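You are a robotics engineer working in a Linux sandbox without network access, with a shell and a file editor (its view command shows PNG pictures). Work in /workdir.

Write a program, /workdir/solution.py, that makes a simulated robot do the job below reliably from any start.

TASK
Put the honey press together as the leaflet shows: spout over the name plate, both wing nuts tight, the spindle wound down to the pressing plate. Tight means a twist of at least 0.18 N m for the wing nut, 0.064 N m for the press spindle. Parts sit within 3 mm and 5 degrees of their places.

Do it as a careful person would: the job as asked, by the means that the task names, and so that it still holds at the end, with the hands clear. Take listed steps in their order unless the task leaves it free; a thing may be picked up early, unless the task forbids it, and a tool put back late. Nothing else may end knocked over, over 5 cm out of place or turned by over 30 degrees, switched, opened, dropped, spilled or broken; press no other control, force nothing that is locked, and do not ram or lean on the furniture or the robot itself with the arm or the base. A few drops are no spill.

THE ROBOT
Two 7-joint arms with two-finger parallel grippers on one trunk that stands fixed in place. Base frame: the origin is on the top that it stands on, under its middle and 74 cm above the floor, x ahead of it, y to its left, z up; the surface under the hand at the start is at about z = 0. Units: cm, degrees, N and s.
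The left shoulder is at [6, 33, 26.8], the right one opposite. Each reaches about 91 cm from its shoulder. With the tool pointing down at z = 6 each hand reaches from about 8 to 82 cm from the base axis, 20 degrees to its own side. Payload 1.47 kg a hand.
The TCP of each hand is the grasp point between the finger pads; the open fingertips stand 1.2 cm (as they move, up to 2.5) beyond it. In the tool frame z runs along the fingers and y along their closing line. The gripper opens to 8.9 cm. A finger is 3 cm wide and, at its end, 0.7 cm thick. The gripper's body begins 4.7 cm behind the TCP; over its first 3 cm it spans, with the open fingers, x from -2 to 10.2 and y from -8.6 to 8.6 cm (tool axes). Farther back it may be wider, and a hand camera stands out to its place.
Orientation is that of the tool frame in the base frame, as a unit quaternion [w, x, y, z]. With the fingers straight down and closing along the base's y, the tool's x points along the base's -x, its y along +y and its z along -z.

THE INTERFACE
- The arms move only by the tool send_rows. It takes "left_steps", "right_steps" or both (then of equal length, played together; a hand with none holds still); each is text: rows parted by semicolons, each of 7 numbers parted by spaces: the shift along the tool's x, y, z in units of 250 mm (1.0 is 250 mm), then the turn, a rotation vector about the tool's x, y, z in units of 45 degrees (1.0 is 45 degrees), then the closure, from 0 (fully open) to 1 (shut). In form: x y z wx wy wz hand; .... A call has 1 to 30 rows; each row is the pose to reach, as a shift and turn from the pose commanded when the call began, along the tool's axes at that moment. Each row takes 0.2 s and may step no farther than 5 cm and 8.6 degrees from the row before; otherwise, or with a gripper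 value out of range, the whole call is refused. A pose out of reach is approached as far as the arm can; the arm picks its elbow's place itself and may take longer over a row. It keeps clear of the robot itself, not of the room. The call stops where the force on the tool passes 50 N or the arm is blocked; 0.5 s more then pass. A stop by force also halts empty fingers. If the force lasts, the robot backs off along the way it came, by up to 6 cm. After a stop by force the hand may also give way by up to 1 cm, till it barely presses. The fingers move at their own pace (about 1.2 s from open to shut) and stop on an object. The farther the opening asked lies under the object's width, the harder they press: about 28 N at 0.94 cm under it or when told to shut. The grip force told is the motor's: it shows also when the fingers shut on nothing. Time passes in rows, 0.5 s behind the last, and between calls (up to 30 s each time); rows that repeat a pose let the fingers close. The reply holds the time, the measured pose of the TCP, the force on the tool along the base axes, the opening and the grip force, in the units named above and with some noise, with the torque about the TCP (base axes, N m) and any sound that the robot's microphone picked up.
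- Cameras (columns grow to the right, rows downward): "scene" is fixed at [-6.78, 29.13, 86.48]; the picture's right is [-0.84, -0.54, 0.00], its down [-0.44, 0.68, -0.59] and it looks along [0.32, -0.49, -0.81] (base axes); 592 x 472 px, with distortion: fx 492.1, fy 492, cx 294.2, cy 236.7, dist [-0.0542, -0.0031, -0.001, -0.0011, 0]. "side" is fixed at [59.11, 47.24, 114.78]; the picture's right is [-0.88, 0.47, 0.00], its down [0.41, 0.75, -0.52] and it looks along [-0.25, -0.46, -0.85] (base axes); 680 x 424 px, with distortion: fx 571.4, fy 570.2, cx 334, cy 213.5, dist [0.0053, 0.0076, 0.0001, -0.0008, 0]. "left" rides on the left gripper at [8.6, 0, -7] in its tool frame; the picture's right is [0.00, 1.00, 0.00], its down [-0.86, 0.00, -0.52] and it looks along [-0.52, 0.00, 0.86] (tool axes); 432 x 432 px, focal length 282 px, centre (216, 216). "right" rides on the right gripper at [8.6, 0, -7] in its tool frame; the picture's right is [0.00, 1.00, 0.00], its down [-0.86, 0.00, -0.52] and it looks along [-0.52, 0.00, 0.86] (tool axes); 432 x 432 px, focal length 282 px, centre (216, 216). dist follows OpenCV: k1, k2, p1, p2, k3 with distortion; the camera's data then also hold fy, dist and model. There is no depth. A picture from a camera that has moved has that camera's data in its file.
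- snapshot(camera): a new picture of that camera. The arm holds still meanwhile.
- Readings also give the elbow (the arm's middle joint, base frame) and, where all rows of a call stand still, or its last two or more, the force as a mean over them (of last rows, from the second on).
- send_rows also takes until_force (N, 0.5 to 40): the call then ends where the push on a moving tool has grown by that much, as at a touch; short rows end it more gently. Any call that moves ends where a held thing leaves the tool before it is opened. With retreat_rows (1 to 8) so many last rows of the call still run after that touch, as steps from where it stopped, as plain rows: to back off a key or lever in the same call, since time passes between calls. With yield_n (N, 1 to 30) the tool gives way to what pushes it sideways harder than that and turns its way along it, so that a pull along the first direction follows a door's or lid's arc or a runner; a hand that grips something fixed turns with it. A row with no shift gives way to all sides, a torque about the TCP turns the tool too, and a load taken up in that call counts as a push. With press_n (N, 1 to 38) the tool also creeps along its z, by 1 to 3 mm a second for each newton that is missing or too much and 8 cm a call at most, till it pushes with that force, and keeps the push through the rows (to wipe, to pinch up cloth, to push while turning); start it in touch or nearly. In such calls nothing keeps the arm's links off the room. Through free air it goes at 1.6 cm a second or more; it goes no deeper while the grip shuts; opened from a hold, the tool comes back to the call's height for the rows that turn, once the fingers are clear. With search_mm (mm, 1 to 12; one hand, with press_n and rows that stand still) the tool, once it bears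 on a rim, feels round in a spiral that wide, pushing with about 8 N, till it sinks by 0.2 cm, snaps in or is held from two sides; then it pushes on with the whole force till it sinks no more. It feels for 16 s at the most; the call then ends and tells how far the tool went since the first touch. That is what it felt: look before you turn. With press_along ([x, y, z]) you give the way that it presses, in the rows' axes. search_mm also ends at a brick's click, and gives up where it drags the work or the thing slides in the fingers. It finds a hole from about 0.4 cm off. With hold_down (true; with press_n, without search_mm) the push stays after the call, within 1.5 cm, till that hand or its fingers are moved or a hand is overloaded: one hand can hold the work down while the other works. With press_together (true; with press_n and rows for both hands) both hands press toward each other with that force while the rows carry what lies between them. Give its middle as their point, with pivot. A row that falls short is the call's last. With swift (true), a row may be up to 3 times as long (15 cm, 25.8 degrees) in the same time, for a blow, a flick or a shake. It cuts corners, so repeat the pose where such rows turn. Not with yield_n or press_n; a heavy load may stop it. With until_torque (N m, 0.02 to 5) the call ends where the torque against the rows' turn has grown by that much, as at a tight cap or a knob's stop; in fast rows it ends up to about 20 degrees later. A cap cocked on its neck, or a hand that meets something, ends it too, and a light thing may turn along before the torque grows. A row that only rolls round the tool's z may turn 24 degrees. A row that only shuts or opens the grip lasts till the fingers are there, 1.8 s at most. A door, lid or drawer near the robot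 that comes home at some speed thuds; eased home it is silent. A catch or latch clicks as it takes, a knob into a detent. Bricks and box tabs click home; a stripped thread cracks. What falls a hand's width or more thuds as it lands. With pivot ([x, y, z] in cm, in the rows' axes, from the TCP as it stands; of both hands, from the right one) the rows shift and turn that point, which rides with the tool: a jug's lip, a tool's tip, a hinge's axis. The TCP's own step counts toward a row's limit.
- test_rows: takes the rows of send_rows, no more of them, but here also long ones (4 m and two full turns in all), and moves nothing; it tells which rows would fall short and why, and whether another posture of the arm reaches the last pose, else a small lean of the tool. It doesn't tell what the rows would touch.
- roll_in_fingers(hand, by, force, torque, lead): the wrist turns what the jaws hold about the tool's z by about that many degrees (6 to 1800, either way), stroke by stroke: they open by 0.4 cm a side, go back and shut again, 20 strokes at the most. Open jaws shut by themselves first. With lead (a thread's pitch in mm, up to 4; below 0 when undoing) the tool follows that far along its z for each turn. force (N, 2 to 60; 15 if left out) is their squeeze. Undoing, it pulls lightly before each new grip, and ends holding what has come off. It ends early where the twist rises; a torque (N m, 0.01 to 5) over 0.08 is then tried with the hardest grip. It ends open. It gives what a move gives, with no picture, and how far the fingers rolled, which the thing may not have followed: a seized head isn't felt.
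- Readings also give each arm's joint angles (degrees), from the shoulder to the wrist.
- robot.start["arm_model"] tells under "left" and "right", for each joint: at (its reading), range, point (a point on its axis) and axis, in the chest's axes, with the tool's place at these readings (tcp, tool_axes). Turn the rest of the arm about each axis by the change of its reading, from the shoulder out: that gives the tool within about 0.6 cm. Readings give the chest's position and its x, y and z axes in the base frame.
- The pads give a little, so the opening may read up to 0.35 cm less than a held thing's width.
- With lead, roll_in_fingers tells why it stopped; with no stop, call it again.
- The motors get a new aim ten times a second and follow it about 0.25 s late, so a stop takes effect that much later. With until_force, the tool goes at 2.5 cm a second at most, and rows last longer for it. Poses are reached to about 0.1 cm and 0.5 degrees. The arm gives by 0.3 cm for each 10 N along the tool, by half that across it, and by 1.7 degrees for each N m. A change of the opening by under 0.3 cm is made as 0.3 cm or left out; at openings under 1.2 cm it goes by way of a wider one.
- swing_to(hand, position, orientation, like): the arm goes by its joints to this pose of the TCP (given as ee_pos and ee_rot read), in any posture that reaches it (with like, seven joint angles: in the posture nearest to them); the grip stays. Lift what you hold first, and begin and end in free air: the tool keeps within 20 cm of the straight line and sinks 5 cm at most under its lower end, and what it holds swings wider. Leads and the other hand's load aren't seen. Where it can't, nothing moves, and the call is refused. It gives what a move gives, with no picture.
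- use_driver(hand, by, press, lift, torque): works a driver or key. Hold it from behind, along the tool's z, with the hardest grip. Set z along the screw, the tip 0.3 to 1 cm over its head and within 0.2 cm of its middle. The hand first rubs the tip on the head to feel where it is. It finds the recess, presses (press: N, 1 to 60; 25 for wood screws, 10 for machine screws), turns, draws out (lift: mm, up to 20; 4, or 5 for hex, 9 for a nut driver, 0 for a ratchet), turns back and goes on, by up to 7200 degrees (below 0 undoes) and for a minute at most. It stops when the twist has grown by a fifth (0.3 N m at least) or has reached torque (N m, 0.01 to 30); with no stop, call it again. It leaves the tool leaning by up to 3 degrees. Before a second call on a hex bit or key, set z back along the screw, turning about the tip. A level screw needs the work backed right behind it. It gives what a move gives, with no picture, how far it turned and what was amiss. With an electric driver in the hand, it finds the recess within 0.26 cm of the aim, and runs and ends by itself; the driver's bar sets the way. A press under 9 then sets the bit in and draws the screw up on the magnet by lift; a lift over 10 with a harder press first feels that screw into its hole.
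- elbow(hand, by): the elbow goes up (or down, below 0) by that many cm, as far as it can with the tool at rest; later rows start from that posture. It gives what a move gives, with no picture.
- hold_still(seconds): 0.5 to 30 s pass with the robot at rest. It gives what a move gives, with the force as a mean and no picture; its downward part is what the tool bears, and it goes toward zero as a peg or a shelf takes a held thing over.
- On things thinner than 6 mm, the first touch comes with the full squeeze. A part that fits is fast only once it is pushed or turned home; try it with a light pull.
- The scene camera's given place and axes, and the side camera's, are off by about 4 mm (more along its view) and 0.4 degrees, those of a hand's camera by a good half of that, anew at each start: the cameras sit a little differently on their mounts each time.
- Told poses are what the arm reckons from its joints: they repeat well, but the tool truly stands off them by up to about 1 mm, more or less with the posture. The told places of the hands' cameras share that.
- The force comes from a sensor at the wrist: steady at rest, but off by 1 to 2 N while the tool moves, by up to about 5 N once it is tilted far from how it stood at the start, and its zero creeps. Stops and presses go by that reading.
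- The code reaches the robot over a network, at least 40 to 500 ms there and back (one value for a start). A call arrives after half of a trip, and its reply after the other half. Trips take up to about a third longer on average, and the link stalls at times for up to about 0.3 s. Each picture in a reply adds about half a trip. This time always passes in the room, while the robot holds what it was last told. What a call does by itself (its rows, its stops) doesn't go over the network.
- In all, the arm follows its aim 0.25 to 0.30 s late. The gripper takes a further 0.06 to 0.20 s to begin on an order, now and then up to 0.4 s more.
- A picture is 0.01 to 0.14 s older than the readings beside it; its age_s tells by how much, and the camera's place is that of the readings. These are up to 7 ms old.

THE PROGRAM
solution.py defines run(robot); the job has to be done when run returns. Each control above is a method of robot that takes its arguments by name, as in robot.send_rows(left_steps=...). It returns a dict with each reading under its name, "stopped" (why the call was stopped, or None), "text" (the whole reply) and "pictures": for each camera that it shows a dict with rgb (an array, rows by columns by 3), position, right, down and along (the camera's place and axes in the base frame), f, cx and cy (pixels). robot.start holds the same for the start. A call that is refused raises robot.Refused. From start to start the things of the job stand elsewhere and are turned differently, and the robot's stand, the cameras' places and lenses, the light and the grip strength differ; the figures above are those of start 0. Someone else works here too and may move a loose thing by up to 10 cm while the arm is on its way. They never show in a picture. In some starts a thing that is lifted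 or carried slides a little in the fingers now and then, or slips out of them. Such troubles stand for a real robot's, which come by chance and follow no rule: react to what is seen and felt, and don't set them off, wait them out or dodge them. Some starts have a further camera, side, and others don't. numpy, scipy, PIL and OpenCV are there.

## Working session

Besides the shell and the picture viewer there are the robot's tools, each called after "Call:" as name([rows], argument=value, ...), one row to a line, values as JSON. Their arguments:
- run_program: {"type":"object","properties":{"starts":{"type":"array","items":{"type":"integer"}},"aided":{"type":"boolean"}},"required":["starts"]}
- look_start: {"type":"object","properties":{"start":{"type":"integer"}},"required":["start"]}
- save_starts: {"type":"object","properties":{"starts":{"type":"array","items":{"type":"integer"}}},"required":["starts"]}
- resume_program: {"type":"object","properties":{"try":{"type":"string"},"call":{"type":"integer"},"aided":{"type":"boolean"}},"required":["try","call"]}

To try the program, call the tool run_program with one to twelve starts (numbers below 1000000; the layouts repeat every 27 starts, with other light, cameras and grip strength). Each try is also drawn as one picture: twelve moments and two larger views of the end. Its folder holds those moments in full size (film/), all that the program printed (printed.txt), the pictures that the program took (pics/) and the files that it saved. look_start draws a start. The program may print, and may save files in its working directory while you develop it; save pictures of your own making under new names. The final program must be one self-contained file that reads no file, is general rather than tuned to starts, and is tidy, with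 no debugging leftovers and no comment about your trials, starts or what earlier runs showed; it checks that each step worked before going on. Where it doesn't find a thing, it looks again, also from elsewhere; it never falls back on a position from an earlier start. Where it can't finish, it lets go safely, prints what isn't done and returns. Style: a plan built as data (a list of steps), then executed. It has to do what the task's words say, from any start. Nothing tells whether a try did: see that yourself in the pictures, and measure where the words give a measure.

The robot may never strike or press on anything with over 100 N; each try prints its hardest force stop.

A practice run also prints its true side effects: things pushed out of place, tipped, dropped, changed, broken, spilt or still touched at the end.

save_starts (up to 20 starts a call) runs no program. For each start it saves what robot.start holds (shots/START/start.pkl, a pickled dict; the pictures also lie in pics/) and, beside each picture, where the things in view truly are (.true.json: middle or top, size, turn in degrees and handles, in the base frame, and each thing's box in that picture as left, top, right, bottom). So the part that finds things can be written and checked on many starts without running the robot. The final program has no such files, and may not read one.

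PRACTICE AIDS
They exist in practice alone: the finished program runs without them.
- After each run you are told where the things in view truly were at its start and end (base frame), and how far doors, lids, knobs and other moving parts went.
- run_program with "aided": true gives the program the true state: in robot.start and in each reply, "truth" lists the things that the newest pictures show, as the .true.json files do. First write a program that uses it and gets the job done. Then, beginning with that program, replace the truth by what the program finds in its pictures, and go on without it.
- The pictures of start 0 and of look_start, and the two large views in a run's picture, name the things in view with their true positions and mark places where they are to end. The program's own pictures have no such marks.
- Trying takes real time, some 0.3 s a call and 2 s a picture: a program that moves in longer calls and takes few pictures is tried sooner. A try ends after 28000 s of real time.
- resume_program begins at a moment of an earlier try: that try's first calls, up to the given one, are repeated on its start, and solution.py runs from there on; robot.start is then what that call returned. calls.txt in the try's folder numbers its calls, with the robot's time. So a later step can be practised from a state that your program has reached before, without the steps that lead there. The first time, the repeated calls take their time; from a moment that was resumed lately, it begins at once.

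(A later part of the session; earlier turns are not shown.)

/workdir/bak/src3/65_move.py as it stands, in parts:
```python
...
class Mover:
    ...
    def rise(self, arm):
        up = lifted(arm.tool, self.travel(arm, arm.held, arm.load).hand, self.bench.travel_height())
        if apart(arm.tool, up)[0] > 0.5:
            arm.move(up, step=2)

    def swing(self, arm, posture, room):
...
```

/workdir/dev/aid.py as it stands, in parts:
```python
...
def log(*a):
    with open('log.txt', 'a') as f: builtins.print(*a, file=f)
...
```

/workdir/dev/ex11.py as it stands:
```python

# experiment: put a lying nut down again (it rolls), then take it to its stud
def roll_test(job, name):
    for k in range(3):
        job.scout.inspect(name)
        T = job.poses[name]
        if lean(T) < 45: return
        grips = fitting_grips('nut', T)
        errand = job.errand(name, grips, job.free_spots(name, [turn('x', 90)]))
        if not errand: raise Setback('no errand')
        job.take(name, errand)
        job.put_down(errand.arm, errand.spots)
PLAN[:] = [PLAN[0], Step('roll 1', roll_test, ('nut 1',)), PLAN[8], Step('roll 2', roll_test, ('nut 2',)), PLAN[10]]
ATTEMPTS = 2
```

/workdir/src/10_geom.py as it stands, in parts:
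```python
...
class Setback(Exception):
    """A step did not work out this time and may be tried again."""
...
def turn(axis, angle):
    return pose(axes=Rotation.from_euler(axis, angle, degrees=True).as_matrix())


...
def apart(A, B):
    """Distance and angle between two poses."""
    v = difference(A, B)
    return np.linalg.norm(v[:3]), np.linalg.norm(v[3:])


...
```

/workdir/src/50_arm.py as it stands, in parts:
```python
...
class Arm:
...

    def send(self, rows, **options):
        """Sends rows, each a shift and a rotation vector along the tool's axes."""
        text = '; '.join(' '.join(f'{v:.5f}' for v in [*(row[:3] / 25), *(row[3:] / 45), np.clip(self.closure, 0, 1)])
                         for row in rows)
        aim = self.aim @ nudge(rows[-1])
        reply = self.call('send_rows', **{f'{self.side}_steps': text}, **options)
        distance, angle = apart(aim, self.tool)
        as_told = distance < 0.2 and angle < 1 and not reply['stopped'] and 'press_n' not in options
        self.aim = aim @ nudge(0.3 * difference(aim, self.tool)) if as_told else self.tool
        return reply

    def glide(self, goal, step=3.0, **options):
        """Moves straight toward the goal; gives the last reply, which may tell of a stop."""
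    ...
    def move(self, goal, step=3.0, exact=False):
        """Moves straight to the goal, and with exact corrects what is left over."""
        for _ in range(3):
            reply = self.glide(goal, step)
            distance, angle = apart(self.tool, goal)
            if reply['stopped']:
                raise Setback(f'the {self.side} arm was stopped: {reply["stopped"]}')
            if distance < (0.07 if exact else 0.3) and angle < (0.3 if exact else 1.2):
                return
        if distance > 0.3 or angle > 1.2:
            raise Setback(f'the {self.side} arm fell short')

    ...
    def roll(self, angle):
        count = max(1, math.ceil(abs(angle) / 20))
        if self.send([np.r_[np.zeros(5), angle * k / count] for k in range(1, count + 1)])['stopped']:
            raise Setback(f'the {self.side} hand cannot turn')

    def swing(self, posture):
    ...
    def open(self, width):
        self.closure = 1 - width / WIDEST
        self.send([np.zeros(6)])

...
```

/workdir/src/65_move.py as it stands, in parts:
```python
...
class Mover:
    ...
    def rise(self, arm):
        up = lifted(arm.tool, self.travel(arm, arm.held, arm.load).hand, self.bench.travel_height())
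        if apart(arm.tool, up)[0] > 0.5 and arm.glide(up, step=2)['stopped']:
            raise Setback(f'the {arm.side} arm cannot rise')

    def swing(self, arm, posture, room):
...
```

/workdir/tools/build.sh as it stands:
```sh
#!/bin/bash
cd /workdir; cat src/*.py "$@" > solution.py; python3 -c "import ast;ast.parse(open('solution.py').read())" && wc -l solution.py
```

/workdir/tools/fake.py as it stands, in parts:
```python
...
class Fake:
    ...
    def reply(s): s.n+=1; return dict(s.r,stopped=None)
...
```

```bash
cd /workdir && cat > tools/lg.sh <<'E'
#!/bin/bash
# condensed log
grep -v '^  #' /workdir/runs/$1/log.txt | grep -v '^>\|^!!!\|    found \(frame\|leaflet\|rest\)\|    corner' | cut -c1-${2:-190}
E
chmod +x tools/lg.sh; for s in 0 11 2 6; do echo == $s; tools/lg.sh 018_start$s | grep -v 'found \(basket\|pan\|plate\|bar\|spindle\)'; done; grep -n 'STOP\|REFUSED' runs/018_start*/log.txt | cut -c1-260
```

```text
== 0
    mount [-0.03 -0.05  0.35 -0.18 -0.07 -0.08]
    found nut 1 [ 38.37 -22.18   0.91] h-20.7 l90.2 r1 sup 0.51 n430
    found nut 2 [36.51  9.47  0.92] h-5.7 l91.4 r2 sup 0.56 n280
    inspected nut 1 [ 38.47 -22.31   0.99] h-21.3 l89.2 r1 sup 0.56 n165 err[ 0.07 -0.03  0.09] dh-0.3
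    errand nut 1 4 aside right tilt 10 w4.0 q [-60. -60.  52. 142.  53.  88.  80.]
    refit nut 1 [ 38.48 -22.27   0.99] h-21.2 l89.3 r1 sup 0.53 n55 d[-0.   -0.   -0.04  0.02  0.13  0.  ] err[0.08 0.01 0.09] dh-0.2
!! take: the nut is no longer where it was
    found nut 1 [ 29.27 -25.17   0.75] h-2.3 l91.7 r-1 sup 0.54 n175
    found nut 2 [36.43  9.46  0.79] h-5.3 l91.3 r3 sup 0.53 n202
    inspected nut 1 [ 29.27 -25.26   0.92] h-2.1 l90.0 r-18 sup 0.58 n163 err[ 0.13 -0.06  0.02] dh-0.1
    errand nut 1 4 aside none
== 11
    mount [ 0.02 -0.06 -0.27 -0.1  -0.13 -0.06]
    found nut 1 [ 34.07 -40.03   0.94] h-115.0 l91.3 r0 sup 0.62 n237
    found nut 2 [21.83 -4.77  0.98] h-66.3 l89.7 r1 sup 0.61 n440
    inspected nut 1 [ 34.08 -40.07   1.09] h-116.0 l91.9 r-0 sup 0.61 n140 err[-0.01 -0.09  0.19] dh-0.0
    errand nut 1 4 aside right tilt 0 w4.0 q [-60. -56.  39. 150.  32.  81. 165.]
    refit nut 1 [ 34.04 -40.03   1.09] h-115.8 l91.9 r-0 sup 0.60 n55 d[-0.02 -0.    0.05  0.    0.26  0.  ] err[-0.05 -0.05  0.19] dh0.2
    refit nut 1 [ 34.01 -40.05   1.06] h-115.9 l91.8 r-0 sup 0.63 n89 d[ 0.02 -0.03  0.02 -0.08 -0.1   0.02] err[-0.08 -0.06  0.16] dh0.1
    in hand nut 1 [ 34.   -40.06  21.15] h-115.2 l90.0 r0 sups [0.67 0.67 0.66 0.67 0.66 0.66 0.67 0.66 0.66 0.66 0.44] n103 d [ 0.02  0.15 -0.01  1.75 -0.53 -0.01] err[-0.09  0.    0.05] dh
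    inspected nut 1 [ 35.11 -37.8    0.94] h89.7 l90.2 r19 sup 0.64 n148 err[-0.09 -0.    0.04] dh-0.3
    errand nut 1 4 aside none
    found nut 1 [ 35.16 -37.7    0.97] h86.9 l87.3 r8 sup 0.64 n156
    found nut 2 [21.81 -4.76  1.02] h-66.5 l90.6 r0 sup 0.61 n235
    inspected nut 1 [ 35.11 -37.8    0.91] h89.7 l90.5 r19 sup 0.63 n147 err[-0.09 -0.    0.01] dh-0.3
    errand nut 1 4 aside none
== 2
    mount [ 0.03  0.35 -0.33 -0.    0.16  0.04]
    found nut 1 [ 37.86 -29.9    0.98] h144.5 l90.3 r0 sup 0.60 n332
    found nut 2 [ 47.11 -32.21   0.98] h-130.7 l91.9 r1 sup 0.58 n312
    inspected nut 1 [ 37.86 -29.9    0.9 ] h145.1 l89.8 r0 sup 0.61 n157 err[-0.01  0.    0.  ] dh0.1
    errand nut 1 4 aside right tilt 20 w4.0 q [  1. -15.  14. 130.  -9.  80. -38.]
    refit nut 1 [ 37.86 -29.92   0.9 ] h145.4 l89.9 r0 sup 0.66 n55 d[-0.02 -0.   -0.02  0.01  0.3   0.  ] err[-0.01 -0.02 -0.  ] dh0.4
    refit nut 1 [ 37.86 -29.9    0.93] h144.9 l89.9 r0 sup 0.67 n90 d[ 0.01  0.03  0.02  0.03 -0.53 -0.  ] err[-0.01  0.    0.03] dh-0.1
!! take: the right arm cannot rise
    found nut 1 [ 47.09 -32.24   1.  ] h-131.7 l92.5 r1 sup 0.59 n151
    found nut 2 [ 40.11 -26.93   0.88] h157.2 l89.1 r10 sup 0.61 n160
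    inspected nut 1 [ 47.15 -32.2    0.97] h-130.6 l90.5 r-0 sup 0.58 n158 err[ 0.02 -0.08  0.07] dh0.4
    errand nut 1 4 aside right tilt 30 w4.0 q [ -40.  -42.   51.  150.   14.   39. -141.]
    refit nut 1 [ 47.05 -32.21   0.97] h-130.6 l90.5 r-0 sup 0.67 n39 d[ 0.07 -0.    0.07  0.    0.01 -0.  ] err[-0.08 -0.09  0.07] dh0.4
    refit nut 1 [ 47.11 -32.17   0.98] h-130.3 l90.4 r-0 sup 0.64 n97 d[-0.07  0.01 -0.01 -0.04  0.32  0.08] err[-0.02 -0.04  0.08] dh0.7
    in hand nut 1 [ 47.09 -32.12  21.31] h-129.8 l90.4 r-0 sups [0.61 0.61 0.61 0.61 0.6  0.62 0.61 0.61 0.61 0.31 0.35] n103 d [-0.   -0.02  0.02 -0.03 -0.29 -0.1 ] err[-0.06 -0.01  0.01] d
    inspected nut 1 [ 44.72 -38.61   0.93] h-179.8 l89.7 r-19 sup 0.67 n140 err[ 0.02 -0.01  0.03] dh0.2
    errand nut 1 4 aside none
== 6
    mount [-0.04  0.14  0.46  0.09 -0.09  0.04]
    found nut 1 [ 56.61 -36.28   1.07] h120.7 l88.7 r1 sup 0.53 n93
    found nut 2 [ 21.95 -10.     1.02] h86.8 l89.6 r1 sup 0.53 n454
    inspected nut 1 [ 56.78 -36.54   0.98] h125.6 l91.2 r-1 sup 0.61 n163 err[-0.01 -0.01  0.08] dh0.6
    errand nut 1 4 aside right tilt 10 w4.0 q [ 25.  18. -30.  95.   2.  77. -40.]
    refit nut 1 [ 56.75 -36.51   0.97] h125.4 l91.2 r-1 sup 0.58 n55 d[ 0.04 -0.01 -0.01  0.01 -0.19  0.  ] err[-0.05  0.02  0.07] dh0.4
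    refit nut 1 [ 56.76 -36.5    1.  ] h126.1 l91.2 r-1 sup 0.63 n96 d[ 0.01  0.03  0.01 -0.07  0.71  0.04] err[-0.04  0.03  0.1 ] dh1.1
    in hand nut 1 [ 56.8  -36.49  21.21] h127.0 l90.3 r-1 sups [0.62 0.62 0.62 0.62 0.61 0.61 0.62 0.62 0.62 0.61 0.33] n109 d [-0.    0.09 -0.05  1.22 -0.8  -0.51] err[-0.01  0.05  0.01] dh
    inspected nut 1 [36.24  9.35  0.9 ] h178.8 l90.5 r17 sup 0.58 n156 err[-0.04 -0.05  0.  ] dh-0.2
    errand nut 1 4 aside none
    found nut 1 [36.08  9.33  0.86] h177.0 l88.9 r8 sup 0.54 n201
    found nut 2 [22.   -9.94  1.17] h85.2 l89.5 r2 sup 0.51 n243
    inspected nut 1 [36.24  9.34  0.83] h179.2 l90.4 r18 sup 0.56 n157 err[-0.04 -0.06 -0.07] dh0.2
    errand nut 1 4 aside none
runs/018_start11/log.txt:103:  #96 t141 send_rows r {'until_force': 3} p[36.97, -37.48, 2.74] F[-0.1, -0.1, 0.2] T[0.01, -0.04, 0.0] w4.00 g28  STOP stopped in row 12 (right hand): the force on the tool changed by as much as  q[-89.5, -41.3, 91.2, 155.5, 66.2,
runs/018_start2/log.txt:93:  #87 t122 send_rows r  p[38.69, -28.71, 13.18] F[-0.2, 0.3, -0.1] T[-0.05, -0.02, 0.02] w0.00 g9  STOP stopped in row 6 (right hand): the held thing left the tool; the commanded   q[1.6, -7.0, 13.6, 140.2, -12.5, 62.7, -32.5]
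runs/018_start2/log.txt:175:  #157 t241 send_rows r {'until_force': 3} p[45.04, -36.69, 3.09] F[0.1, 0.0, -0.3] T[-0.04, 0.0, 0.02] w4.01 g27  STOP stopped in row 12 (right hand): the force on the tool changed by as much as  q[-99.3, -38.3, 111.3, 143.0, 13.7,
runs/018_start6/log.txt:101:  #94 t150 send_rows r {'until_force': 3} p[35.96, 10.58, 2.89] F[-0.2, 0.0, 0.3] T[0.02, -0.04, 0.0] w4.00 g27  STOP stopped in row 13 (right hand): the force on the tool changed by as much as  q[60.7, 32.9, -4.1, 104.9, -3.1, 50.9
```

```bash
cd /workdir && python3 - <<'E'
def sub(f,a,b):
    s=open(f).read(); assert s.count(a)==1,(f,a,s.count(a)); open(f,'w').write(s.replace(a,b))
sub('src/65_move.py',"""        if apart(arm.tool, up)[0] > 0.5 and arm.glide(up, step=2)['stopped']:
            raise Setback(f'the {arm.side} arm cannot rise')
""","""        if apart(arm.tool, up)[0] > 0.5:
            arm.unhindered(arm.glide(up, step=2))
""")
sub('src/50_arm.py',"""    def send(self, rows, **options):""","""    def unhindered(self, reply):
        if reply['stopped']:
            raise Setback(f'the {self.side} arm was {reply["stopped"].split(";")[0]}')

    def send(self, rows, **options):""")
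sub('src/50_arm.py',"""            reply = self.glide(goal, step)
            distance, angle = apart(self.tool, goal)
            if reply['stopped']:
                raise Setback(f'the {self.side} arm was stopped: {reply["stopped"]}')
""","""            self.unhindered(self.glide(goal, step))
            distance, angle = apart(self.tool, goal)
""")
sub('src/50_arm.py',"""        if self.send([np.r_[np.zeros(5), angle * k / count] for k in range(1, count + 1)])['stopped']:
            raise Setback(f'the {self.side} hand cannot turn')
""","""        self.unhindered(self.send([np.r_[np.zeros(5), angle * k / count] for k in range(1, count + 1)]))
""")
sub('src/50_arm.py',"""        if reply['stopped']:
            raise Setback(f'the {self.side} arm was stopped: {reply["stopped"]}')
        return np.abs""","""        self.unhindered(reply)
        return np.abs""")
sub('dev/ex11.py',"[turn('x', 90)]","[T]")
sub('dev/ex11.py',"ATTEMPTS = 2","ATTEMPTS = 3")
E
grep -h 'STOP' runs/017*/log.txt | sed 's/.*STOP //' | cut -c1-75 | sed 's/[0-9]\+/N/g' | sort | uniq -c; tools/build.sh dev/aid.py dev/trace.py dev/ex11.py
```

```text
      1 stopped (right hand): the held thing left the tool; the commanded pose is n
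      1 stopped in row N (left hand): the force on the tool changed by as much as 
      5 stopped in row N (left hand): the force on the tool changed by as much as w
      1 stopped in row N (right hand): the arm was blocked (forearm on something o
      1 stopped in row N (right hand): the arm was blocked (forearm on something ou
     42 stopped in row N (right hand): the force on the tool changed by as much as
     10 stopped in row N (right hand): the force on the tool changed by as much as 
      2 stopped in row N (right hand): the held thing left the tool; the commanded
      4 stopped in row N (right hand): the held thing left the tool; the commanded 
      4 stopped in row N (right hand): the torque grew by the amount asked; the co
      5 stopped in row N (right hand): the torque grew by the amount asked; the com
2095 solution.py
```

Call:
run_program(starts=[0,11,2,6], aided=true)

```text
start 0: the program ran to its end; ended at 573 s after 326 calls; force stops 0; side effects: none; picture: runs/019_start0/film.png
truly, at the start (base frame, cm): drip pan middle [20.1, 10.4, 1.5], turned 114.0 degrees; comb basket middle [26.6, -36.8, 4.0], turned 175.0 degrees; pressing plate middle [38.5, -33.1, 2.4], turned -133.0 degrees; cross bar middle [44.2, 7.6, 1.2], turned 81.0 degrees; wing nut middle [36.3, 8.3, 0.9], turned -5.0 degrees; wing nut middle [38.0, -23.3, 0.9], turned -21.0 degrees; press spindle middle [18.7, -15.6, 1.7], turned 1.0 degrees; honey press leaflet middle [61.2, -9.3, 13.3], turned -89.0 degrees; spindle rest middle [46.2, -13.5, 2.0], turned -90.0 degrees; honey press frame middle [33.0, -10.5, 8.0], turned -90.0 degrees; feed lid middle [41.5, 39.0, 5.0], turned 90.0 degrees; cone strainer middle [27.0, 39.5, 4.0], turned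 -90.0 degrees
truly, at the end (base frame, cm): drip pan middle [25.7, 9.9, 1.5], turned 114.0 degrees; comb basket middle [26.6, -36.8, 4.0], turned 175.0 degrees; pressing plate middle [38.5, -33.1, 2.4], turned -133.0 degrees; cross bar middle [44.2, 7.6, 1.2], turned 81.0 degrees; wing nut middle [36.3, 8.3, 0.9], turned -5.0 degrees; wing nut middle [33.0, -18.3, 16.9], turned 3.0 degrees; press spindle middle [18.7, -15.6, 1.7], turned 1.0 degrees; honey press frame middle [33.0, -10.5, 8.0], turned -90.0 degrees; spindle rest middle [46.2, -13.5, 2.0], turned -90.0 degrees; honey press leaflet middle [61.2, -9.3, 13.3], turned -89.0 degrees; feed lid middle [41.5, 39.0, 5.0], turned 90.0 degrees; cone strainer middle [27.0, 39.5, 4.0], turned -90.0 degrees
roll 2: no errand
roll 2: no errand
roll 2: no errand
Not done: roll 2; start the second wing nut
calls 326 cpu 45

start 11: the program ran to its end; ended at 301 s after 208 calls; force stops 0; side effects: none; picture: runs/019_start11/film.png
truly, at the start (base frame, cm): drip pan middle [24.8, 11.0, 1.5], turned -85.0 degrees; comb basket middle [18.7, -23.0, 4.0], turned 168.0 degrees; pressing plate middle [44.8, -27.6, 2.4], turned -81.0 degrees; cross bar middle [43.3, 11.7, 1.2], turned -92.0 degrees; wing nut middle [20.8, -5.2, 0.9], turned -67.0 degrees; wing nut middle [33.1, -39.5, 0.9], turned -116.0 degrees; press spindle middle [45.5, -11.3, 5.4], turned 92.0 degrees; honey press frame middle [33.0, -10.5, 8.0], turned -90.0 degrees; honey press leaflet middle [61.1, -9.2, 13.3], turned -90.0 degrees; spindle rest middle [45.5, -11.3, 2.0], turned -88.0 degrees; feed lid middle [41.5, 39.0, 5.0], turned 90.0 degrees; cone strainer middle [27.0, 39.5, 4.0], turned -90.0 degrees
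truly, at the end (base frame, cm): drip pan middle [24.8, 11.0, 1.5], turned -85.0 degrees; comb basket middle [18.7, -23.0, 4.0], turned 168.0 degrees; pressing plate middle [44.8, -27.6, 2.4], turned -81.0 degrees; cross bar middle [43.3, 11.7, 1.2], turned -92.0 degrees; wing nut middle [23.0, -27.8, 0.9], turned -46.0 degrees; wing nut middle [27.0, -48.7, -0.2], turned 178.0 degrees; press spindle middle [45.5, -11.3, 5.4], turned 92.0 degrees; honey press frame middle [33.0, -10.5, 8.0], turned -90.0 degrees; spindle rest middle [45.5, -11.3, 2.0], turned -88.0 degrees; honey press leaflet middle [61.1, -9.2, 13.3], turned -90.0 degrees; feed lid middle [41.5, 39.0, 5.0], turned 90.0 degrees
roll 1: the right arm was stopped (right hand): the held thing left the tool
roll 1: the right arm was stopped (right hand): the held thing left the tool
roll 1: no errand
Not done: roll 1; start the first wing nut; roll 2; start the second wing nut
calls 208 cpu 34

start 2: the program ran to its end; ended at 438 s after 274 calls; force stops 0; side effects: none; picture: runs/019_start2/film.png
truly, at the start (base frame, cm): drip pan middle [19.6, 10.3, 1.5], turned 168.0 degrees; comb basket middle [14.4, -20.7, 4.0], turned 2.0 degrees; pressing plate middle [28.7, -32.6, 2.4], turned 28.0 degrees; cross bar middle [37.0, 13.9, 1.2], turned 85.0 degrees; wing nut middle [46.3, -31.4, 0.9], turned -131.0 degrees; wing nut middle [38.5, -29.0, 0.9], turned 145.0 degrees; press spindle middle [46.1, -5.5, 2.0], turned -145.0 degrees; honey press leaflet middle [61.9, -10.5, 13.3], turned -90.0 degrees; spindle rest middle [46.2, -13.5, 2.0], turned -90.0 degrees; honey press frame middle [33.0, -10.5, 8.0], turned -90.0 degrees
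truly, at the end (base frame, cm): drip pan middle [19.6, 10.3, 1.5], turned 168.0 degrees; comb basket middle [14.4, -20.7, 4.0], turned 2.0 degrees; pressing plate middle [28.7, -32.6, 2.4], turned 28.0 degrees; cross bar middle [37.0, 13.9, 1.2], turned 85.0 degrees; wing nut middle [38.9, -29.8, 1.1], turned -140.0 degrees; wing nut middle [44.0, 5.8, 1.1], turned 26.0 degrees; press spindle middle [46.1, -5.5, 2.0], turned -145.0 degrees; honey press frame middle [33.0, -10.5, 8.0], turned -90.0 degrees; spindle rest middle [46.2, -13.5, 2.0], turned -90.0 degrees; honey press leaflet middle [61.9, -10.5, 13.3], turned -90.0 degrees; feed lid middle [41.5, 39.0, 5.0], turned 90.0 degrees
roll 1: the fingers did not close on the nut
roll 1: the nut is no longer where it was
roll 1: the fingers did not close on the nut
Not done: roll 1; start the first wing nut; roll 2; start the second wing nut
calls 274 cpu 36

start 6: the program ran to its end; ended at 680 s after 385 calls; force stops 0; side effects: none; picture: runs/019_start6/film.png
truly, at the start (base frame, cm): drip pan middle [18.6, 15.1, 1.5], turned -142.0 degrees; comb basket middle [26.8, -39.9, 4.0], turned 32.0 degrees; pressing plate middle [44.8, -27.1, 2.4], turned -78.0 degrees; cross bar middle [46.2, 12.5, 1.2], turned 94.0 degrees; wing nut middle [23.1, -9.9, 0.9], turned 87.0 degrees; wing nut middle [57.7, -35.9, 0.9], turned 125.0 degrees; press spindle middle [33.0, -28.2, 1.7], turned -47.0 degrees; honey press leaflet middle [61.1, -2.9, 13.3], turned -89.0 degrees; spindle rest middle [46.2, -13.5, 2.0], turned -90.0 degrees; honey press frame middle [33.0, -10.5, 8.0], turned -90.0 degrees; feed lid middle [41.5, 39.0, 5.0], turned 90.0 degrees
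truly, at the end (base frame, cm): drip pan middle [18.6, 15.1, 1.5], turned -142.0 degrees; comb basket middle [26.8, -39.9, 4.0], turned 32.0 degrees; pressing plate middle [44.8, -27.1, 2.4], turned -78.0 degrees; cross bar middle [46.2, 12.5, 1.2], turned 94.0 degrees; wing nut middle [33.0, -2.7, 16.9], turned 144.0 degrees; wing nut middle [33.0, -18.3, 16.9], turned 3.0 degrees; press spindle middle [33.0, -28.2, 1.7], turned -47.0 degrees; honey press frame middle [33.0, -10.5, 8.0], turned -90.0 degrees; spindle rest middle [46.2, -13.5, 2.0], turned -90.0 degrees; honey press leaflet middle [61.1, -2.9, 13.3], turned -89.0 degrees; feed lid middle [41.5, 39.0, 5.0], turned 90.0 degrees
The honey press is assembled.
calls 385 cpu 40
```

```bash
cd /workdir && for s in 0 11 2 6; do echo == $s; tools/lg.sh 019_start$s 400 | grep -v 'found \(basket\|pan\|plate\|bar\|spindle\)\|refit\|press\|mount' | sed 's/sups \[\([0-9.]*\)[^]]*\]/sup \1/' | cut -c1-150; done
```

```text
== 0
    found nut 1 [ 38.37 -22.18   0.88] h-20.5 l90.1 r2 sup 0.51 n427
    found nut 2 [36.51  9.45  0.92] h-5.5 l91.1 r1 sup 0.55 n287
    inspected nut 1 [ 38.47 -22.32   0.97] h-21.6 l89.2 r0 sup 0.57 n164 err[ 0.07 -0.05  0.07] dh-0.6
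    errand nut 1 4 aside right tilt 10 w4.0 q [-63. -64.  53. 142.  55.  92.  78.]
    in hand nut 1 [ 38.41 -22.35  21.16] h-21.0 l90.1 r-0 sup 0.63 n107 d [-0.    0.13  0.08 -0.75  0.2   0.32] err[ 0.11 -0.08 -0.04] dh0.0
    inspected nut 1 [29.24 18.92  0.8 ] h112.6 l90.6 r18 sup 0.60 n157 err[ 0.06 -0.05 -0.1 ] dh-0.4
    errand nut 1 4 aside right tilt 0 w4.0 q [-72. -34. 121.  87.  30.  76.  24.]
    in hand nut 1 [29.15 18.91 21.43] h112.5 l89.9 r19 sup 0.64 n116 d [ 0.03  0.2   0.01  0.7   0.93 -0.75] err[ 0.07  0.04 -0.17] dh-0.5
    inspected nut 1 [29.11 19.29  0.82] h112.1 l90.5 r18 sup 0.59 n159 err[ 0.13  0.02 -0.08] dh-0.9
    errand nut 1 4 aside right tilt 0 w4.0 q [-70. -37. 117.  85.  33.  78.  23.]
    in hand nut 1 [29.11 19.3  21.38] h112.0 l89.9 r19 sup 0.65 n116 d [ 0.03  0.2  -0.02  0.47  0.65 -0.91] err[ 0.03  0.01 -0.12] dh-0.0
    inspected nut 1 [29.05 19.2   0.83] h111.5 l90.6 r18 sup 0.58 n159 err[ 0.07  0.01 -0.07] dh-0.5
    sits nut 1 False
    errand nut 1 4 seat right tilt 20 w4.0 q [-88. -54. 112.  59.  55. 112.  19.]
    in hand nut 1 [29.07 19.2  21.4 ] h113.2 l90.5 r19 sup 0.61 n115 d [ 0.07  0.18  0.   -0.24 -0.36 -0.85] err[ 0.08  0.03 -0.2 ] dh0.2
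    in hand nut 1 [ 33.13 -18.27  21.97] h0.1 l1.4 sup 0.57 n119 d [ 0.05  0.19 -0.03  1.09  0.23 -1.33] err[ 0.03 -0.09 -0.03] dh0.1
    in hand nut 1 [ 33.04 -18.34  16.45] h-0.2 l0.2 sup 0.59 n119 d [ 0.05  0.2  -0.02  1.33  0.19 -1.35] err[ 0.04 -0.06 -0.05] dh-0.2
    inspected nut 1 [ 33.08 -18.31  15.86] h-46.6 l0.4 sup 0.36 n147 err[ 0.08 -0.01  0.06] dh-49.6
    sits nut 1 True
    inspected nut 2 [36.42  9.3   0.9 ] h-4.9 l89.9 r-0 sup 0.57 n156 err[ 0.02 -0.09  0.  ] dh0.1
    errand nut 2 4 aside none
    found nut 1 [ 33.1  -18.3   15.87] h-46.6 l0.0 sup 0.36 n147
    found nut 2 [36.46  9.44  0.88] h-5.5 l89.9 r4 sup 0.52 n196
    inspected nut 2 [36.43  9.32  0.91] h-4.8 l89.7 r0 sup 0.54 n164 err[ 0.03 -0.08  0.01] dh0.2
    errand nut 2 4 aside none
    found nut 1 [ 33.1  -18.3   15.87] h-46.6 l0.0 sup 0.36 n147
    found nut 2 [36.48  9.43  1.06] h-3.5 l91.5 r1 sup 0.56 n157
    inspected nut 2 [36.45  9.31  0.91] h-4.8 l89.7 r1 sup 0.53 n160 err[ 0.05 -0.09  0.01] dh0.2
    errand nut 2 4 aside none
== 11
    found nut 1 [ 34.07 -39.99   0.96] h-114.8 l91.0 r0 sup 0.62 n236
    found nut 2 [21.83 -4.77  0.98] h-66.3 l89.7 r1 sup 0.61 n439
    inspected nut 1 [ 34.09 -40.06   1.04] h-116.0 l91.1 r0 sup 0.62 n140 err[-0.   -0.08  0.14] dh0.0
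    errand nut 1 4 aside right tilt 0 w4.0 q [-60. -56.  39. 150.  32.  81. 165.]
    in hand nut 1 [ 34.08 -40.08  21.18] h-114.6 l89.4 r0 sup 0.67 n106 d [ 0.05  0.11  0.03  1.85 -1.62  0.13] err[-0.02 -0.03 -0.02] dh-0.6
!! put_down: the right arm was stopped (right hand): the held thing left the tool
    found nut 1 [21.81 -4.75  0.97] h-66.4 l90.4 r1 sup 0.63 n235
    found nut 2 [ 27.32 -48.34   0.92] h21.4 l0.5 sup 0.39 n123
    inspected nut 1 [21.84 -4.8   0.97] h-66.7 l90.5 r1 sup 0.59 n161 err[ 0.02 -0.03  0.07] dh0.3
    errand nut 1 4 aside right tilt 0 w4.0 q [-25. -81.  53. 140.  55. 105. 165.]
    in hand nut 1 [21.81 -4.86 21.26] h-66.2 l90.0 r0 sup 0.67 n106 d [ 0.04  0.04 -0.02  0.26 -1.42  0.71] err[ 0.01 -0.1  -0.04] dh-0.2
!! put_down: the right arm was stopped (right hand): the held thing left the tool
    found nut 1 [ 22.15 -28.54   0.8 ] h134.3 l92.8 r8 sup 0.56 n223
    found nut 2 [ 22.99 -27.66   0.78] h-42.9 l88.4 r-1 sup 0.47 n213
    inspected nut 1 [ 22.21 -28.52   0.88] h133.4 l89.4 r15 sup 0.60 n99 err[-1.58 -1.48 -0.02] dh-0.6
    errand nut 1 4 aside none
== 2
    found nut 1 [ 37.86 -29.94   0.96] h145.1 l90.6 r-1 sup 0.60 n333
    found nut 2 [ 47.13 -32.24   0.96] h-130.7 l92.2 r1 sup 0.59 n310
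    inspected nut 1 [ 37.87 -29.9    0.89] h145.0 l89.7 r-0 sup 0.59 n157 err[ 0.    0.   -0.01] dh0.0
    errand nut 1 4 aside right tilt 20 w4.0 q [  0. -15.  14. 130.  -9.  80. -38.]
    in hand nut 1 [ 37.83 -29.81  21.28] h146.1 l90.1 r-0 sup 0.62 n104 d [ 0.02 -0.01  0.02 -0.23 -0.82 -0.09] err[ 0.04 -0.    0.08] dh0.1
    inspected nut 1 [38.81 12.57  0.85] h96.2 l90.4 r-1 sup 0.62 n133 err[-2.18 -0.35 -0.05] dh0.2
    errand nut 1 4 aside right tilt 0 w4.0 q [42. 21. 13. 91. -5. 70. 50.]
    in hand nut 1 [38.75 12.57 21.3 ] h95.9 l90.3 r-1 sup 0.65 n108 d [-0.01  0.   -0.02  0.18  0.22  0.27] err[-2.14 -0.25  0.  ] dh-0.1
    inspected nut 1 [44.61  6.42  0.83] h140.9 l90.3 r18 sup 0.62 n154 err[-1.38 -1.84 -0.07] dh-0.1
    errand nut 1 4 aside right tilt 0 w4.0 q [30. 20. 19. 92. -7. 69. -1.]
!! take: the fingers did not close on the nut
    found nut 1 [ 47.08 -32.22   1.08] h-131.0 l92.2 r1 sup 0.58 n153
    found nut 2 [43.97  5.68  0.05] h26.2 l0.4 sup 0.61 n167
    inspected nut 1 [ 47.12 -32.2    0.93] h-130.8 l89.6 r-0 sup 0.58 n158 err[-0.01 -0.08  0.03] dh0.2
    errand nut 1 4 aside right tilt 30 w4.0 q [ -40.  -42.   51.  150.   14.   39. -141.]
!! take: the nut is no longer where it was
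    found nut 1 [ 37.85 -30.18   1.01] h-73.8 l90.7 r-14 sup 0.63 n240
    found nut 2 [43.96  5.7   0.12] h26.9 l0.7 sup 0.60 n233
    inspected nut 1 [ 37.87 -30.15   0.86] h-73.0 l89.0 r-18 sup 0.60 n149 err[-0.09 -0.08 -0.04] dh0.0
    errand nut 1 4 aside right tilt 0 w4.0 q [-53. -51.  45. 145.  34.  79. 134.]
!! take: the fingers did not close on the nut
== 6
    found nut 1 [ 56.67 -36.32   1.22] h121.7 l86.1 r-1 sup 0.58 n132
    found nut 2 [ 21.95 -10.02   1.04] h87.2 l89.8 r1 sup 0.54 n451
    inspected nut 1 [ 56.78 -36.53   0.98] h125.7 l90.0 r1 sup 0.60 n152 err[-0.02  0.    0.08] dh0.7
    errand nut 1 4 aside right tilt 20 w4.0 q [-128.  -52.  100.   82.   33.   97.  -62.]
    in hand nut 1 [ 56.79 -36.52  21.21] h124.3 l90.2 r1 sup 0.63 n107 d [-0.04  0.07 -0.04 -0.28  0.91  0.4 ] err[0.01 0.1  0.01] dh0.3
    inspected nut 1 [36.95  9.72  0.9 ] h-144.2 l91.8 r18 sup 0.59 n159 err[ 0.   -0.09 -0.  ] dh-0.2
    errand nut 1 4 aside right tilt 20 w4.0 q [-62. -42. 104.  92.  21.  80. -85.]
    in hand nut 1 [36.88  9.85 21.49] h-143.2 l90.4 r20 sup 0.6 n116 d [ 0.01  0.13 -0.09  0.26 -0.27 -1.23] err[-0.07  0.04 -0.01] dh0.8
    inspected nut 1 [36.57  9.55  0.91] h-144.3 l91.4 r19 sup 0.59 n158 err[ 0.03 -0.05  0.01] dh0.7
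    errand nut 1 4 aside right tilt 20 w4.0 q [-61. -42. 104.  93.  21.  80. -85.]
    in hand nut 1 [36.44  9.6  21.47] h-144.1 l90.7 r20 sup 0.62 n118 d [ 0.01  0.14 -0.    0.38  0.24 -1.23] err[-0.11 -0.01  0.07] dh-0.1
    inspected nut 1 [36.68  9.66  0.95] h-144.0 l91.5 r19 sup 0.59 n158 err[ 0.03 -0.05  0.05] dh0.0
    sits nut 1 False
    errand nut 1 4 seat right tilt 30 w4.0 q [-64. -42. 111.  88.  10.  82. -78.]
    in hand nut 1 [36.5   9.7  21.44] h-143.8 l90.7 r19 sup 0.61 n118 d [ 0.02  0.18 -0.03  0.5   0.02 -0.57] err[-0.14  0.09  0.04] dh0.2
    in hand nut 1 [ 32.97 -18.4   20.93] h0.5 l0.9 sup 0.62 n119 d [ 0.01  0.17 -0.04  0.91  0.44 -0.79] err[-0.03 -0.02  0.13] dh0.5
    in hand nut 1 [ 32.97 -18.31  16.49] h0.5 l0.1 sup 0.63 n120 d [ 0.02  0.18 -0.03  1.07  0.21 -0.84] err[-0.03 -0.01  0.19] dh0.5
    inspected nut 1 [ 32.92 -18.33  15.85] h-42.3 l0.1 sup 0.38 n147 err[-0.08 -0.03  0.05] dh-45.3
    sits nut 1 True
    inspected nut 2 [21.99 -9.96  0.91] h87.6 l90.0 r-1 sup 0.56 n170 err[-0.01 -0.12  0.01] dh0.6
    errand nut 2 4 aside right tilt 10 w4.0 q [ 18. -35.  24. 142.  20.  79.  34.]
    in hand nut 2 [21.96 -9.85 22.09] h87.9 l90.0 r-1 sup 0.65 n108 d [-0.03  0.03 -0.11 -0.12  0.21 -0.61] err[ 0.06 -0.   -0.01] dh0.9
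    inspected nut 2 [35.7   9.43  0.9 ] h177.6 l89.8 r-19 sup 0.61 n134 err[-0.04 -0.07  0.  ] dh0.6
    errand nut 2 4 aside right tilt 10 w4.0 q [ 31.  20.  33.  91. -15.  82. -21.]
    in hand nut 2 [35.7   9.52 22.3 ] h176.7 l90.3 r-20 sup 0.6 n114 d [-0.08  0.11 -0.03 -0.37  0.57  0.99] err[-0.02  0.02  0.1 ] dh0.7
    inspected nut 2 [35.94  9.39  0.85] h177.7 l89.3 r-19 sup 0.56 n142 err[-0.   -0.11 -0.05] dh0.7
    errand nut 2 4 aside right tilt 10 w4.0 q [ 34.  20.  29.  91. -14.  81. -23.]
    in hand nut 2 [35.82  9.48 22.33] h177.8 l89.9 r-20 sup 0.61 n113 d [-0.05  0.07 -0.   -0.51 -0.08  0.73] err[-0.02  0.08  0.03] dh0.8
    inspected nut 2 [35.9   9.41  0.92] h177.6 l89.7 r-19 sup 0.61 n137 err[-0.05 -0.09  0.02] dh0.6
    sits nut 2 False
    errand nut 2 4 seat right tilt 20 w4.0 q [ 43.  29.  24.  76. -19.  96. -21.]
    in hand nut 2 [35.91  9.53 22.26] h177.1 l90.5 r-19 sup 0.62 n115 d [-0.07  0.15 -0.03 -0.39  0.28  0.61] err[-0.03  0.03  0.06] dh0.1
    in hand nut 2 [32.81 -2.68 22.56] h-119.9 l0.9 sup 0.64 n118 d [-0.06  0.15 -0.04  0.18 -0.24  0.55] err[ 0.01 -0.08  0.16] dh0.1
    in hand nut 2 [33.06 -2.8  16.58] h-119.9 l0.4 sup 0.63 n118 d [-0.06  0.14 -0.05 -0.03 -0.2   0.65] err[ 0.05 -0.09  0.18] dh0.1
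    inspected nut 2 [32.91 -2.78 15.82] h-172.1 l1.0 sup 0.37 n159 err[-0.09 -0.08  0.02] dh43.9
    sits nut 2 True
```

```bash
cd /workdir && grep -n 'did not close' -B14 runs/019_start2/log.txt | cut -c1-170 | sed 's/send_rows/sr/' | head -42; echo; grep -n 'put_down: the right' -B8 runs/019_start11/log.txt | cut -c1-330 | sed 's/send_rows/sr/'
```

```text
154->> take ['nut 1']
155-  #141 t223 sr r  p[45.11, 8.82, 22.37] F[0.3, 0.3, -0.3] T[-0.06, 0.05, 0.01] w5.17 g0    
156-  #142 t227 sr r  p[45.72, 7.85, 23.03] F[0.1, 0.5, -0.4] T[-0.09, 0.01, 0.01] w5.17 g0    
157-  #143 t228 sr r  p[45.73, 7.84, 23.06] F[0.3, 0.3, -0.4] T[-0.06, 0.04, 0.0] w5.17 g0    
158-  #144 t229 hold_still r {'seconds': 0.5} p[45.73, 7.84, 23.06] F[0.4, 0.4, -0.5] T[-0.07, 0.05, 0.01] w5.17 g0    
159-    refit nut 1 [44.63  6.42  0.82] h141.0 l90.4 r18 sup 0.60 n55 d[-0.02 -0.01  0.01  0.12  0.17  0.  ] err[-1.36 -1.84 -0.08] dh0.0
160-  #146 t237 sr r {'until_force': 6} p[45.63, 7.8, 5.09] F[0.2, 0.2, 0.0] T[-0.03, 0.02, 0.0] w5.17 g0    
161-  #147 t238 hold_still r {'seconds': 0.5} p[45.63, 7.8, 5.12] F[0.2, 0.2, -0.1] T[-0.03, 0.03, 0.01] w5.17 g0    
162-    refit nut 1 [44.61  6.41  0.85] h141.5 l90.3 r18 sup 0.65 n97 d[ 0.02  0.03 -0.02  0.05  0.41  0.03] err[-1.38 -1.85 -0.05] dh0.5
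163-  #149 t239 sr r {'until_force': 6} p[45.67, 7.9, 5.11] F[0.1, 0.3, 0.0] T[-0.06, 0.01, 0.0] w5.17 g0    
164-  #150 t240 sr r  p[45.76, 7.81, 5.11] F[0.0, 0.3, -0.2] T[-0.06, 0.01, 0.0] w5.17 g0    
165-  #151 t242 sr r {'until_force': 6} p[45.73, 7.78, 2.29] F[0.2, 0.2, -0.1] T[-0.04, 0.02, 0.01] w5.17 g0    
166-  #152 t243 sr r  p[45.74, 7.85, 2.48] F[0.2, 0.0, 0.7] T[-0.07, 0.02, 0.0] w1.67 g26  STOP stopped in row 1 (right hand): the held thing left the tool; the co
167-  #153 t244 hold_still r {'seconds': 0.5} p[45.74, 7.85, 2.49] F[0.0, 0.1, 0.2] T[-0.06, 0.04, 0.0] w1.67 g27    
168:!! take: the fingers did not close on the nut
--
293->> take ['nut 1']
294-  #258 t407 sr r  p[36.57, -31.79, 21.43] F[0.2, 0.4, -0.2] T[-0.07, 0.04, 0.0] w5.17 g0    
295-  #259 t413 swing_to r  p[36.2, -30.66, 23.0] F[-0.1, 0.2, 0.0] T[-0.03, -0.02, 0.0] w5.17 g0 dq 0.8   q[-54.1, -51.7, 45.9, 144.4, 34.9, 79.3, 134.0]
296-  #260 t414 sr r  p[36.09, -30.74, 22.99] F[0.3, 0.4, 0.0] T[-0.07, 0.04, 0.0] w5.17 g0    
297-  #261 t415 hold_still r {'seconds': 0.5} p[36.1, -30.73, 23.0] F[0.2, 0.4, 0.0] T[-0.06, 0.02, 0.01] w5.17 g0    
298-    refit nut 1 [ 37.85 -30.11   0.86] h-72.9 l89.0 r-18 sup 0.62 n55 d[-0.05 -0.01  0.    0.04  0.09  0.  ] err[-0.1  -0.03 -0.04] dh0.1
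299-  #263 t423 sr r {'until_force': 6} p[36.12, -30.63, 5.12] F[0.1, 0.3, 0.2] T[-0.06, 0.02, 0.0] w5.17 g0    
300-  #264 t424 hold_still r {'seconds': 0.5} p[36.15, -30.63, 5.16] F[0.1, 0.3, 0.2] T[-0.05, 0.03, 0.0] w5.17 g0    
301-    refit nut 1 [ 37.89 -30.12   0.92] h-73.0 l89.3 r-18 sup 0.66 n93 d[ 0.    0.06 -0.03  0.37 -0.14 -0.01] err[-0.06 -0.04  0.02] dh-0.0
302-  #266 t425 sr r {'until_force': 6} p[36.16, -30.65, 5.25] F[-0.1, 0.3, 0.1] T[-0.06, -0.01, 0.0] w5.17 g0    
303-  #267 t425 sr r  p[36.16, -30.63, 5.24] F[-0.1, 0.3, 0.0] T[-0.05, 0.0, 0.0] w5.17 g0    
304-  #268 t427 sr r {'until_force': 6} p[36.17, -30.6, 2.39] F[0.0, 0.3, 0.1] T[-0.06, -0.01, 0.0] w5.17 g0    
305-  #269 t429 sr r  p[36.25, -30.62, 2.53] F[-0.6, -0.1, 1.6] T[-0.02, -0.01, 0.01] w1.67 g26  STOP stopped in row 1 (right hand): the held thing left the tool; 
306-  #270 t430 hold_still r {'seconds': 0.5} p[36.25, -30.61, 2.53] F[0.0, -0.1, 0.4] T[-0.01, -0.01, 0.01] w1.67 g27    
307:!! take: the fingers did not close on the nut

95-  #89 t118 sr r  p[32.4, -39.29, 2.71] F[-0.3, 0.0, 0.2] T[0.01, -0.06, 0.0] w4.00 g28    
96-  #90 t119 hold_still r {'seconds': 0.5} p[32.4, -39.29, 2.71] F[-0.1, -0.2, 0.3] T[0.03, -0.03, 0.0] w4.00 g28    
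97-  #91 t122 sr r  p[32.42, -39.31, 22.99] F[0.1, -0.2, -0.5] T[0.03, 0.01, 0.0] w4.00 g28    
98-  #92 t123 hold_still r {'seconds': 0.5} p[32.42, -39.31, 22.99] F[-0.1, -0.3, -0.2] T[0.05, -0.01, -0.01] w4.00 g28    
99-    in hand nut 1 [ 34.08 -40.08  21.18] h-114.6 l89.4 r0 sups [0.67 0.67 0.66 0.66 0.66 0.65 0.66 0.66 0.65 0.65 0.4 ] n106 d [ 0.05  0.11  0.03  1.85 -1.62  0.13] err[-0.02 -0.03 -0.02] dh-0.6
100->> put_down []
101-  #94 t127 swing_to r  p[42.59, -26.46, 26.93] F[0.0, -0.3, -0.4] T[0.02, 0.0, -0.01] w4.00 g29 dq 3.1   q[-66.0, -55.3, 52.7, 133.8, 48.5, 83.8, 33.5]
102-  #95 t130 swing_to r  p[37.24, -36.75, 23.29] F[-0.1, -0.2, -0.3] T[0.04, 0.0, -0.01] w0.00 g14 dq 8.7 STOP stopped (right hand): the held thing left the tool; the commanded pose is n heard: thud q[-73.0, -52.3, 50.9, 140.3, 37.3, 82.8, -55.2]
103:!! put_down: the right arm was stopped (right hand): the held thing left the tool
--
172-  #154 t221 sr r {'until_force': 6} p[20.13, -5.52, 2.63] F[0.0, 0.1, -0.2] T[-0.02, 0.0, 0.0] w5.20 g0    
173-  #155 t222 sr r  p[20.15, -5.53, 2.64] F[-0.1, -0.1, 0.3] T[-0.02, 0.02, 0.0] w4.00 g28    
174-  #156 t223 hold_still r {'seconds': 0.5} p[20.15, -5.52, 2.64] F[-0.2, 0.0, 0.1] T[-0.03, 0.0, 0.0] w4.00 g28    
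175-  #157 t226 sr r  p[20.2, -5.59, 23.02] F[-0.1, -0.2, -0.6] T[0.01, -0.01, 0.0] w4.00 g28    
176-  #158 t227 hold_still r {'seconds': 0.5} p[20.19, -5.57, 22.99] F[0.2, 0.2, -0.5] T[-0.05, 0.03, 0.0] w4.00 g28    
177-    in hand nut 1 [21.81 -4.86 21.26] h-66.2 l90.0 r0 sups [0.67 0.67 0.67 0.67 0.66 0.66 0.66 0.66 0.65 0.65 0.43] n106 d [ 0.04  0.04 -0.02  0.26 -1.42  0.71] err[ 0.01 -0.1  -0.04] dh-0.2
178->> put_down []
179-  #160 t231 swing_to r  p[31.08, -31.1, 24.05] F[-0.4, -0.4, -0.5] T[0.05, -0.05, 0.0] w0.00 g14 dq 24.0 STOP stopped (right hand): the held thing left the tool; the commanded pose is n heard: thud q[-40.2, -56.2, 32.5, 150.7, 27.3, 82.2, 15.9]
180:!! put_down: the right arm was stopped (right hand): the held thing left the tool
```

```bash
cd /workdir && grep -n 'in hand nut 1 \[36.88' -B12 runs/019_start6/log.txt | cut -c1-170 | sed 's/send_rows/sr/'; grep -n 'in hand nut 1 \[29.15' -B10 runs/019_start0/log.txt | cut -c1-170 | sed 's/send_rows/sr/'
```

```text
126-    refit nut 1 [36.89  9.68  0.92] h-143.7 l91.5 r18 sup 0.67 n58 d[ 0.08  0.   -0.   -0.08  0.48 -0.  ] err[-0.06 -0.13  0.02] dh0.3
127-  #117 t198 sr r {'until_force': 6} p[36.08, 10.77, 5.49] F[0.0, -0.5, 0.1] T[0.08, 0.0, 0.04] w5.21 g0    
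128-  #118 t200 hold_still r {'seconds': 0.5} p[36.09, 10.77, 5.49] F[0.1, -0.6, 0.0] T[0.08, 0.0, 0.03] w5.21 g0    
129-    refit nut 1 [36.95  9.73  0.95] h-143.6 l90.9 r18 sup 0.62 n103 d[-0.07  0.05  0.   -0.56  0.17  0.06] err[ 0.   -0.08  0.05] dh0.4
130-  #120 t201 sr r {'until_force': 6} p[36.21, 10.89, 5.48] F[0.0, -0.4, 0.1] T[0.07, 0.0, 0.02] w5.21 g0    
131-  #121 t202 sr r  p[36.22, 10.87, 5.48] F[0.1, -0.4, 0.1] T[0.06, 0.02, 0.02] w5.21 g0    
132-  #122 t202 sr r  p[36.18, 10.77, 5.49] F[0.0, -0.8, -0.1] T[0.1, -0.01, 0.03] w5.21 g0    
133-  #123 t204 sr r {'until_force': 6} p[36.2, 10.77, 2.75] F[-0.1, -0.5, 0.0] T[0.07, -0.02, 0.03] w5.21 g0    
134-  #124 t206 sr r  p[36.17, 10.8, 2.79] F[-1.0, -1.1, 2.6] T[0.05, -0.03, 0.02] w3.89 g27    
135-  #125 t207 hold_still r {'seconds': 0.5} p[36.17, 10.81, 2.79] F[-0.7, -1.0, 2.6] T[0.08, -0.01, 0.03] w3.89 g27    
136-  #126 t210 sr r  p[36.14, 10.85, 23.42] F[0.1, -0.3, -0.3] T[0.05, 0.01, 0.02] w3.89 g27    
137-  #127 t211 hold_still r {'seconds': 0.5} p[36.16, 10.85, 23.4] F[0.1, -0.7, -0.3] T[0.09, 0.01, 0.03] w3.89 g27    
138:    in hand nut 1 [36.88  9.85 21.49] h-143.2 l90.4 r20 sups [0.6  0.6  0.59 0.6  0.59 0.6  0.59 0.59 0.61 0.59 0.44] n116 d [ 0.01  0.13 -0.09  0.26 -0.27 -1.23] err
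123-  #113 t194 sr r {'until_force': 6} p[30.88, 19.59, 5.12] F[0.0, -0.1, -0.3] T[0.0, -0.01, 0.0] w5.17 g0    
124-  #114 t195 hold_still r {'seconds': 0.5} p[30.86, 19.6, 5.15] F[0.1, -0.2, -0.4] T[0.02, 0.01, 0.01] w5.17 g0    
125-    refit nut 1 [29.18 18.88  0.75] h113.3 l90.3 r18 sup 0.66 n93 d[-0.06 -0.03 -0.05 -0.1   0.33  0.02] err[-0.01 -0.09 -0.15] dh0.3
126-  #116 t197 sr r {'until_force': 6} p[30.71, 19.5, 4.98] F[0.1, -0.1, -0.4] T[0.02, 0.02, 0.0] w5.17 g0    
127-  #117 t198 sr r  p[30.82, 19.58, 5.0] F[-0.1, -0.3, -0.3] T[0.04, -0.02, -0.01] w5.17 g0    
128-  #118 t199 sr r {'until_force': 6} p[30.92, 19.52, 2.2] F[-0.4, -0.1, -0.2] T[0.01, -0.07, 0.0] w5.17 g0    
129-  #119 t201 sr r  p[30.87, 19.54, 2.38] F[-0.2, -0.3, 2.4] T[-0.06, -0.05, 0.0] w3.89 g28    
130-  #120 t202 hold_still r {'seconds': 0.5} p[30.87, 19.55, 2.38] F[-0.2, -0.3, 2.3] T[-0.07, -0.05, 0.0] w3.89 g28    
131-  #121 t205 sr r  p[30.83, 19.6, 23.16] F[-0.3, 0.2, -0.6] T[-0.03, -0.05, -0.01] w3.89 g28    
132-  #122 t206 hold_still r {'seconds': 0.5} p[30.82, 19.59, 23.12] F[-0.2, 0.3, -0.7] T[-0.05, -0.04, -0.01] w3.89 g28    
133:    in hand nut 1 [29.15 18.91 21.43] h112.5 l89.9 r19 sups [0.64 0.64 0.64 0.64 0.64 0.64 0.64 0.64 0.64 0.64 0.61] n116 d [ 0.03  0.2   0.01  0.7   0.93 -0.75] err[
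```

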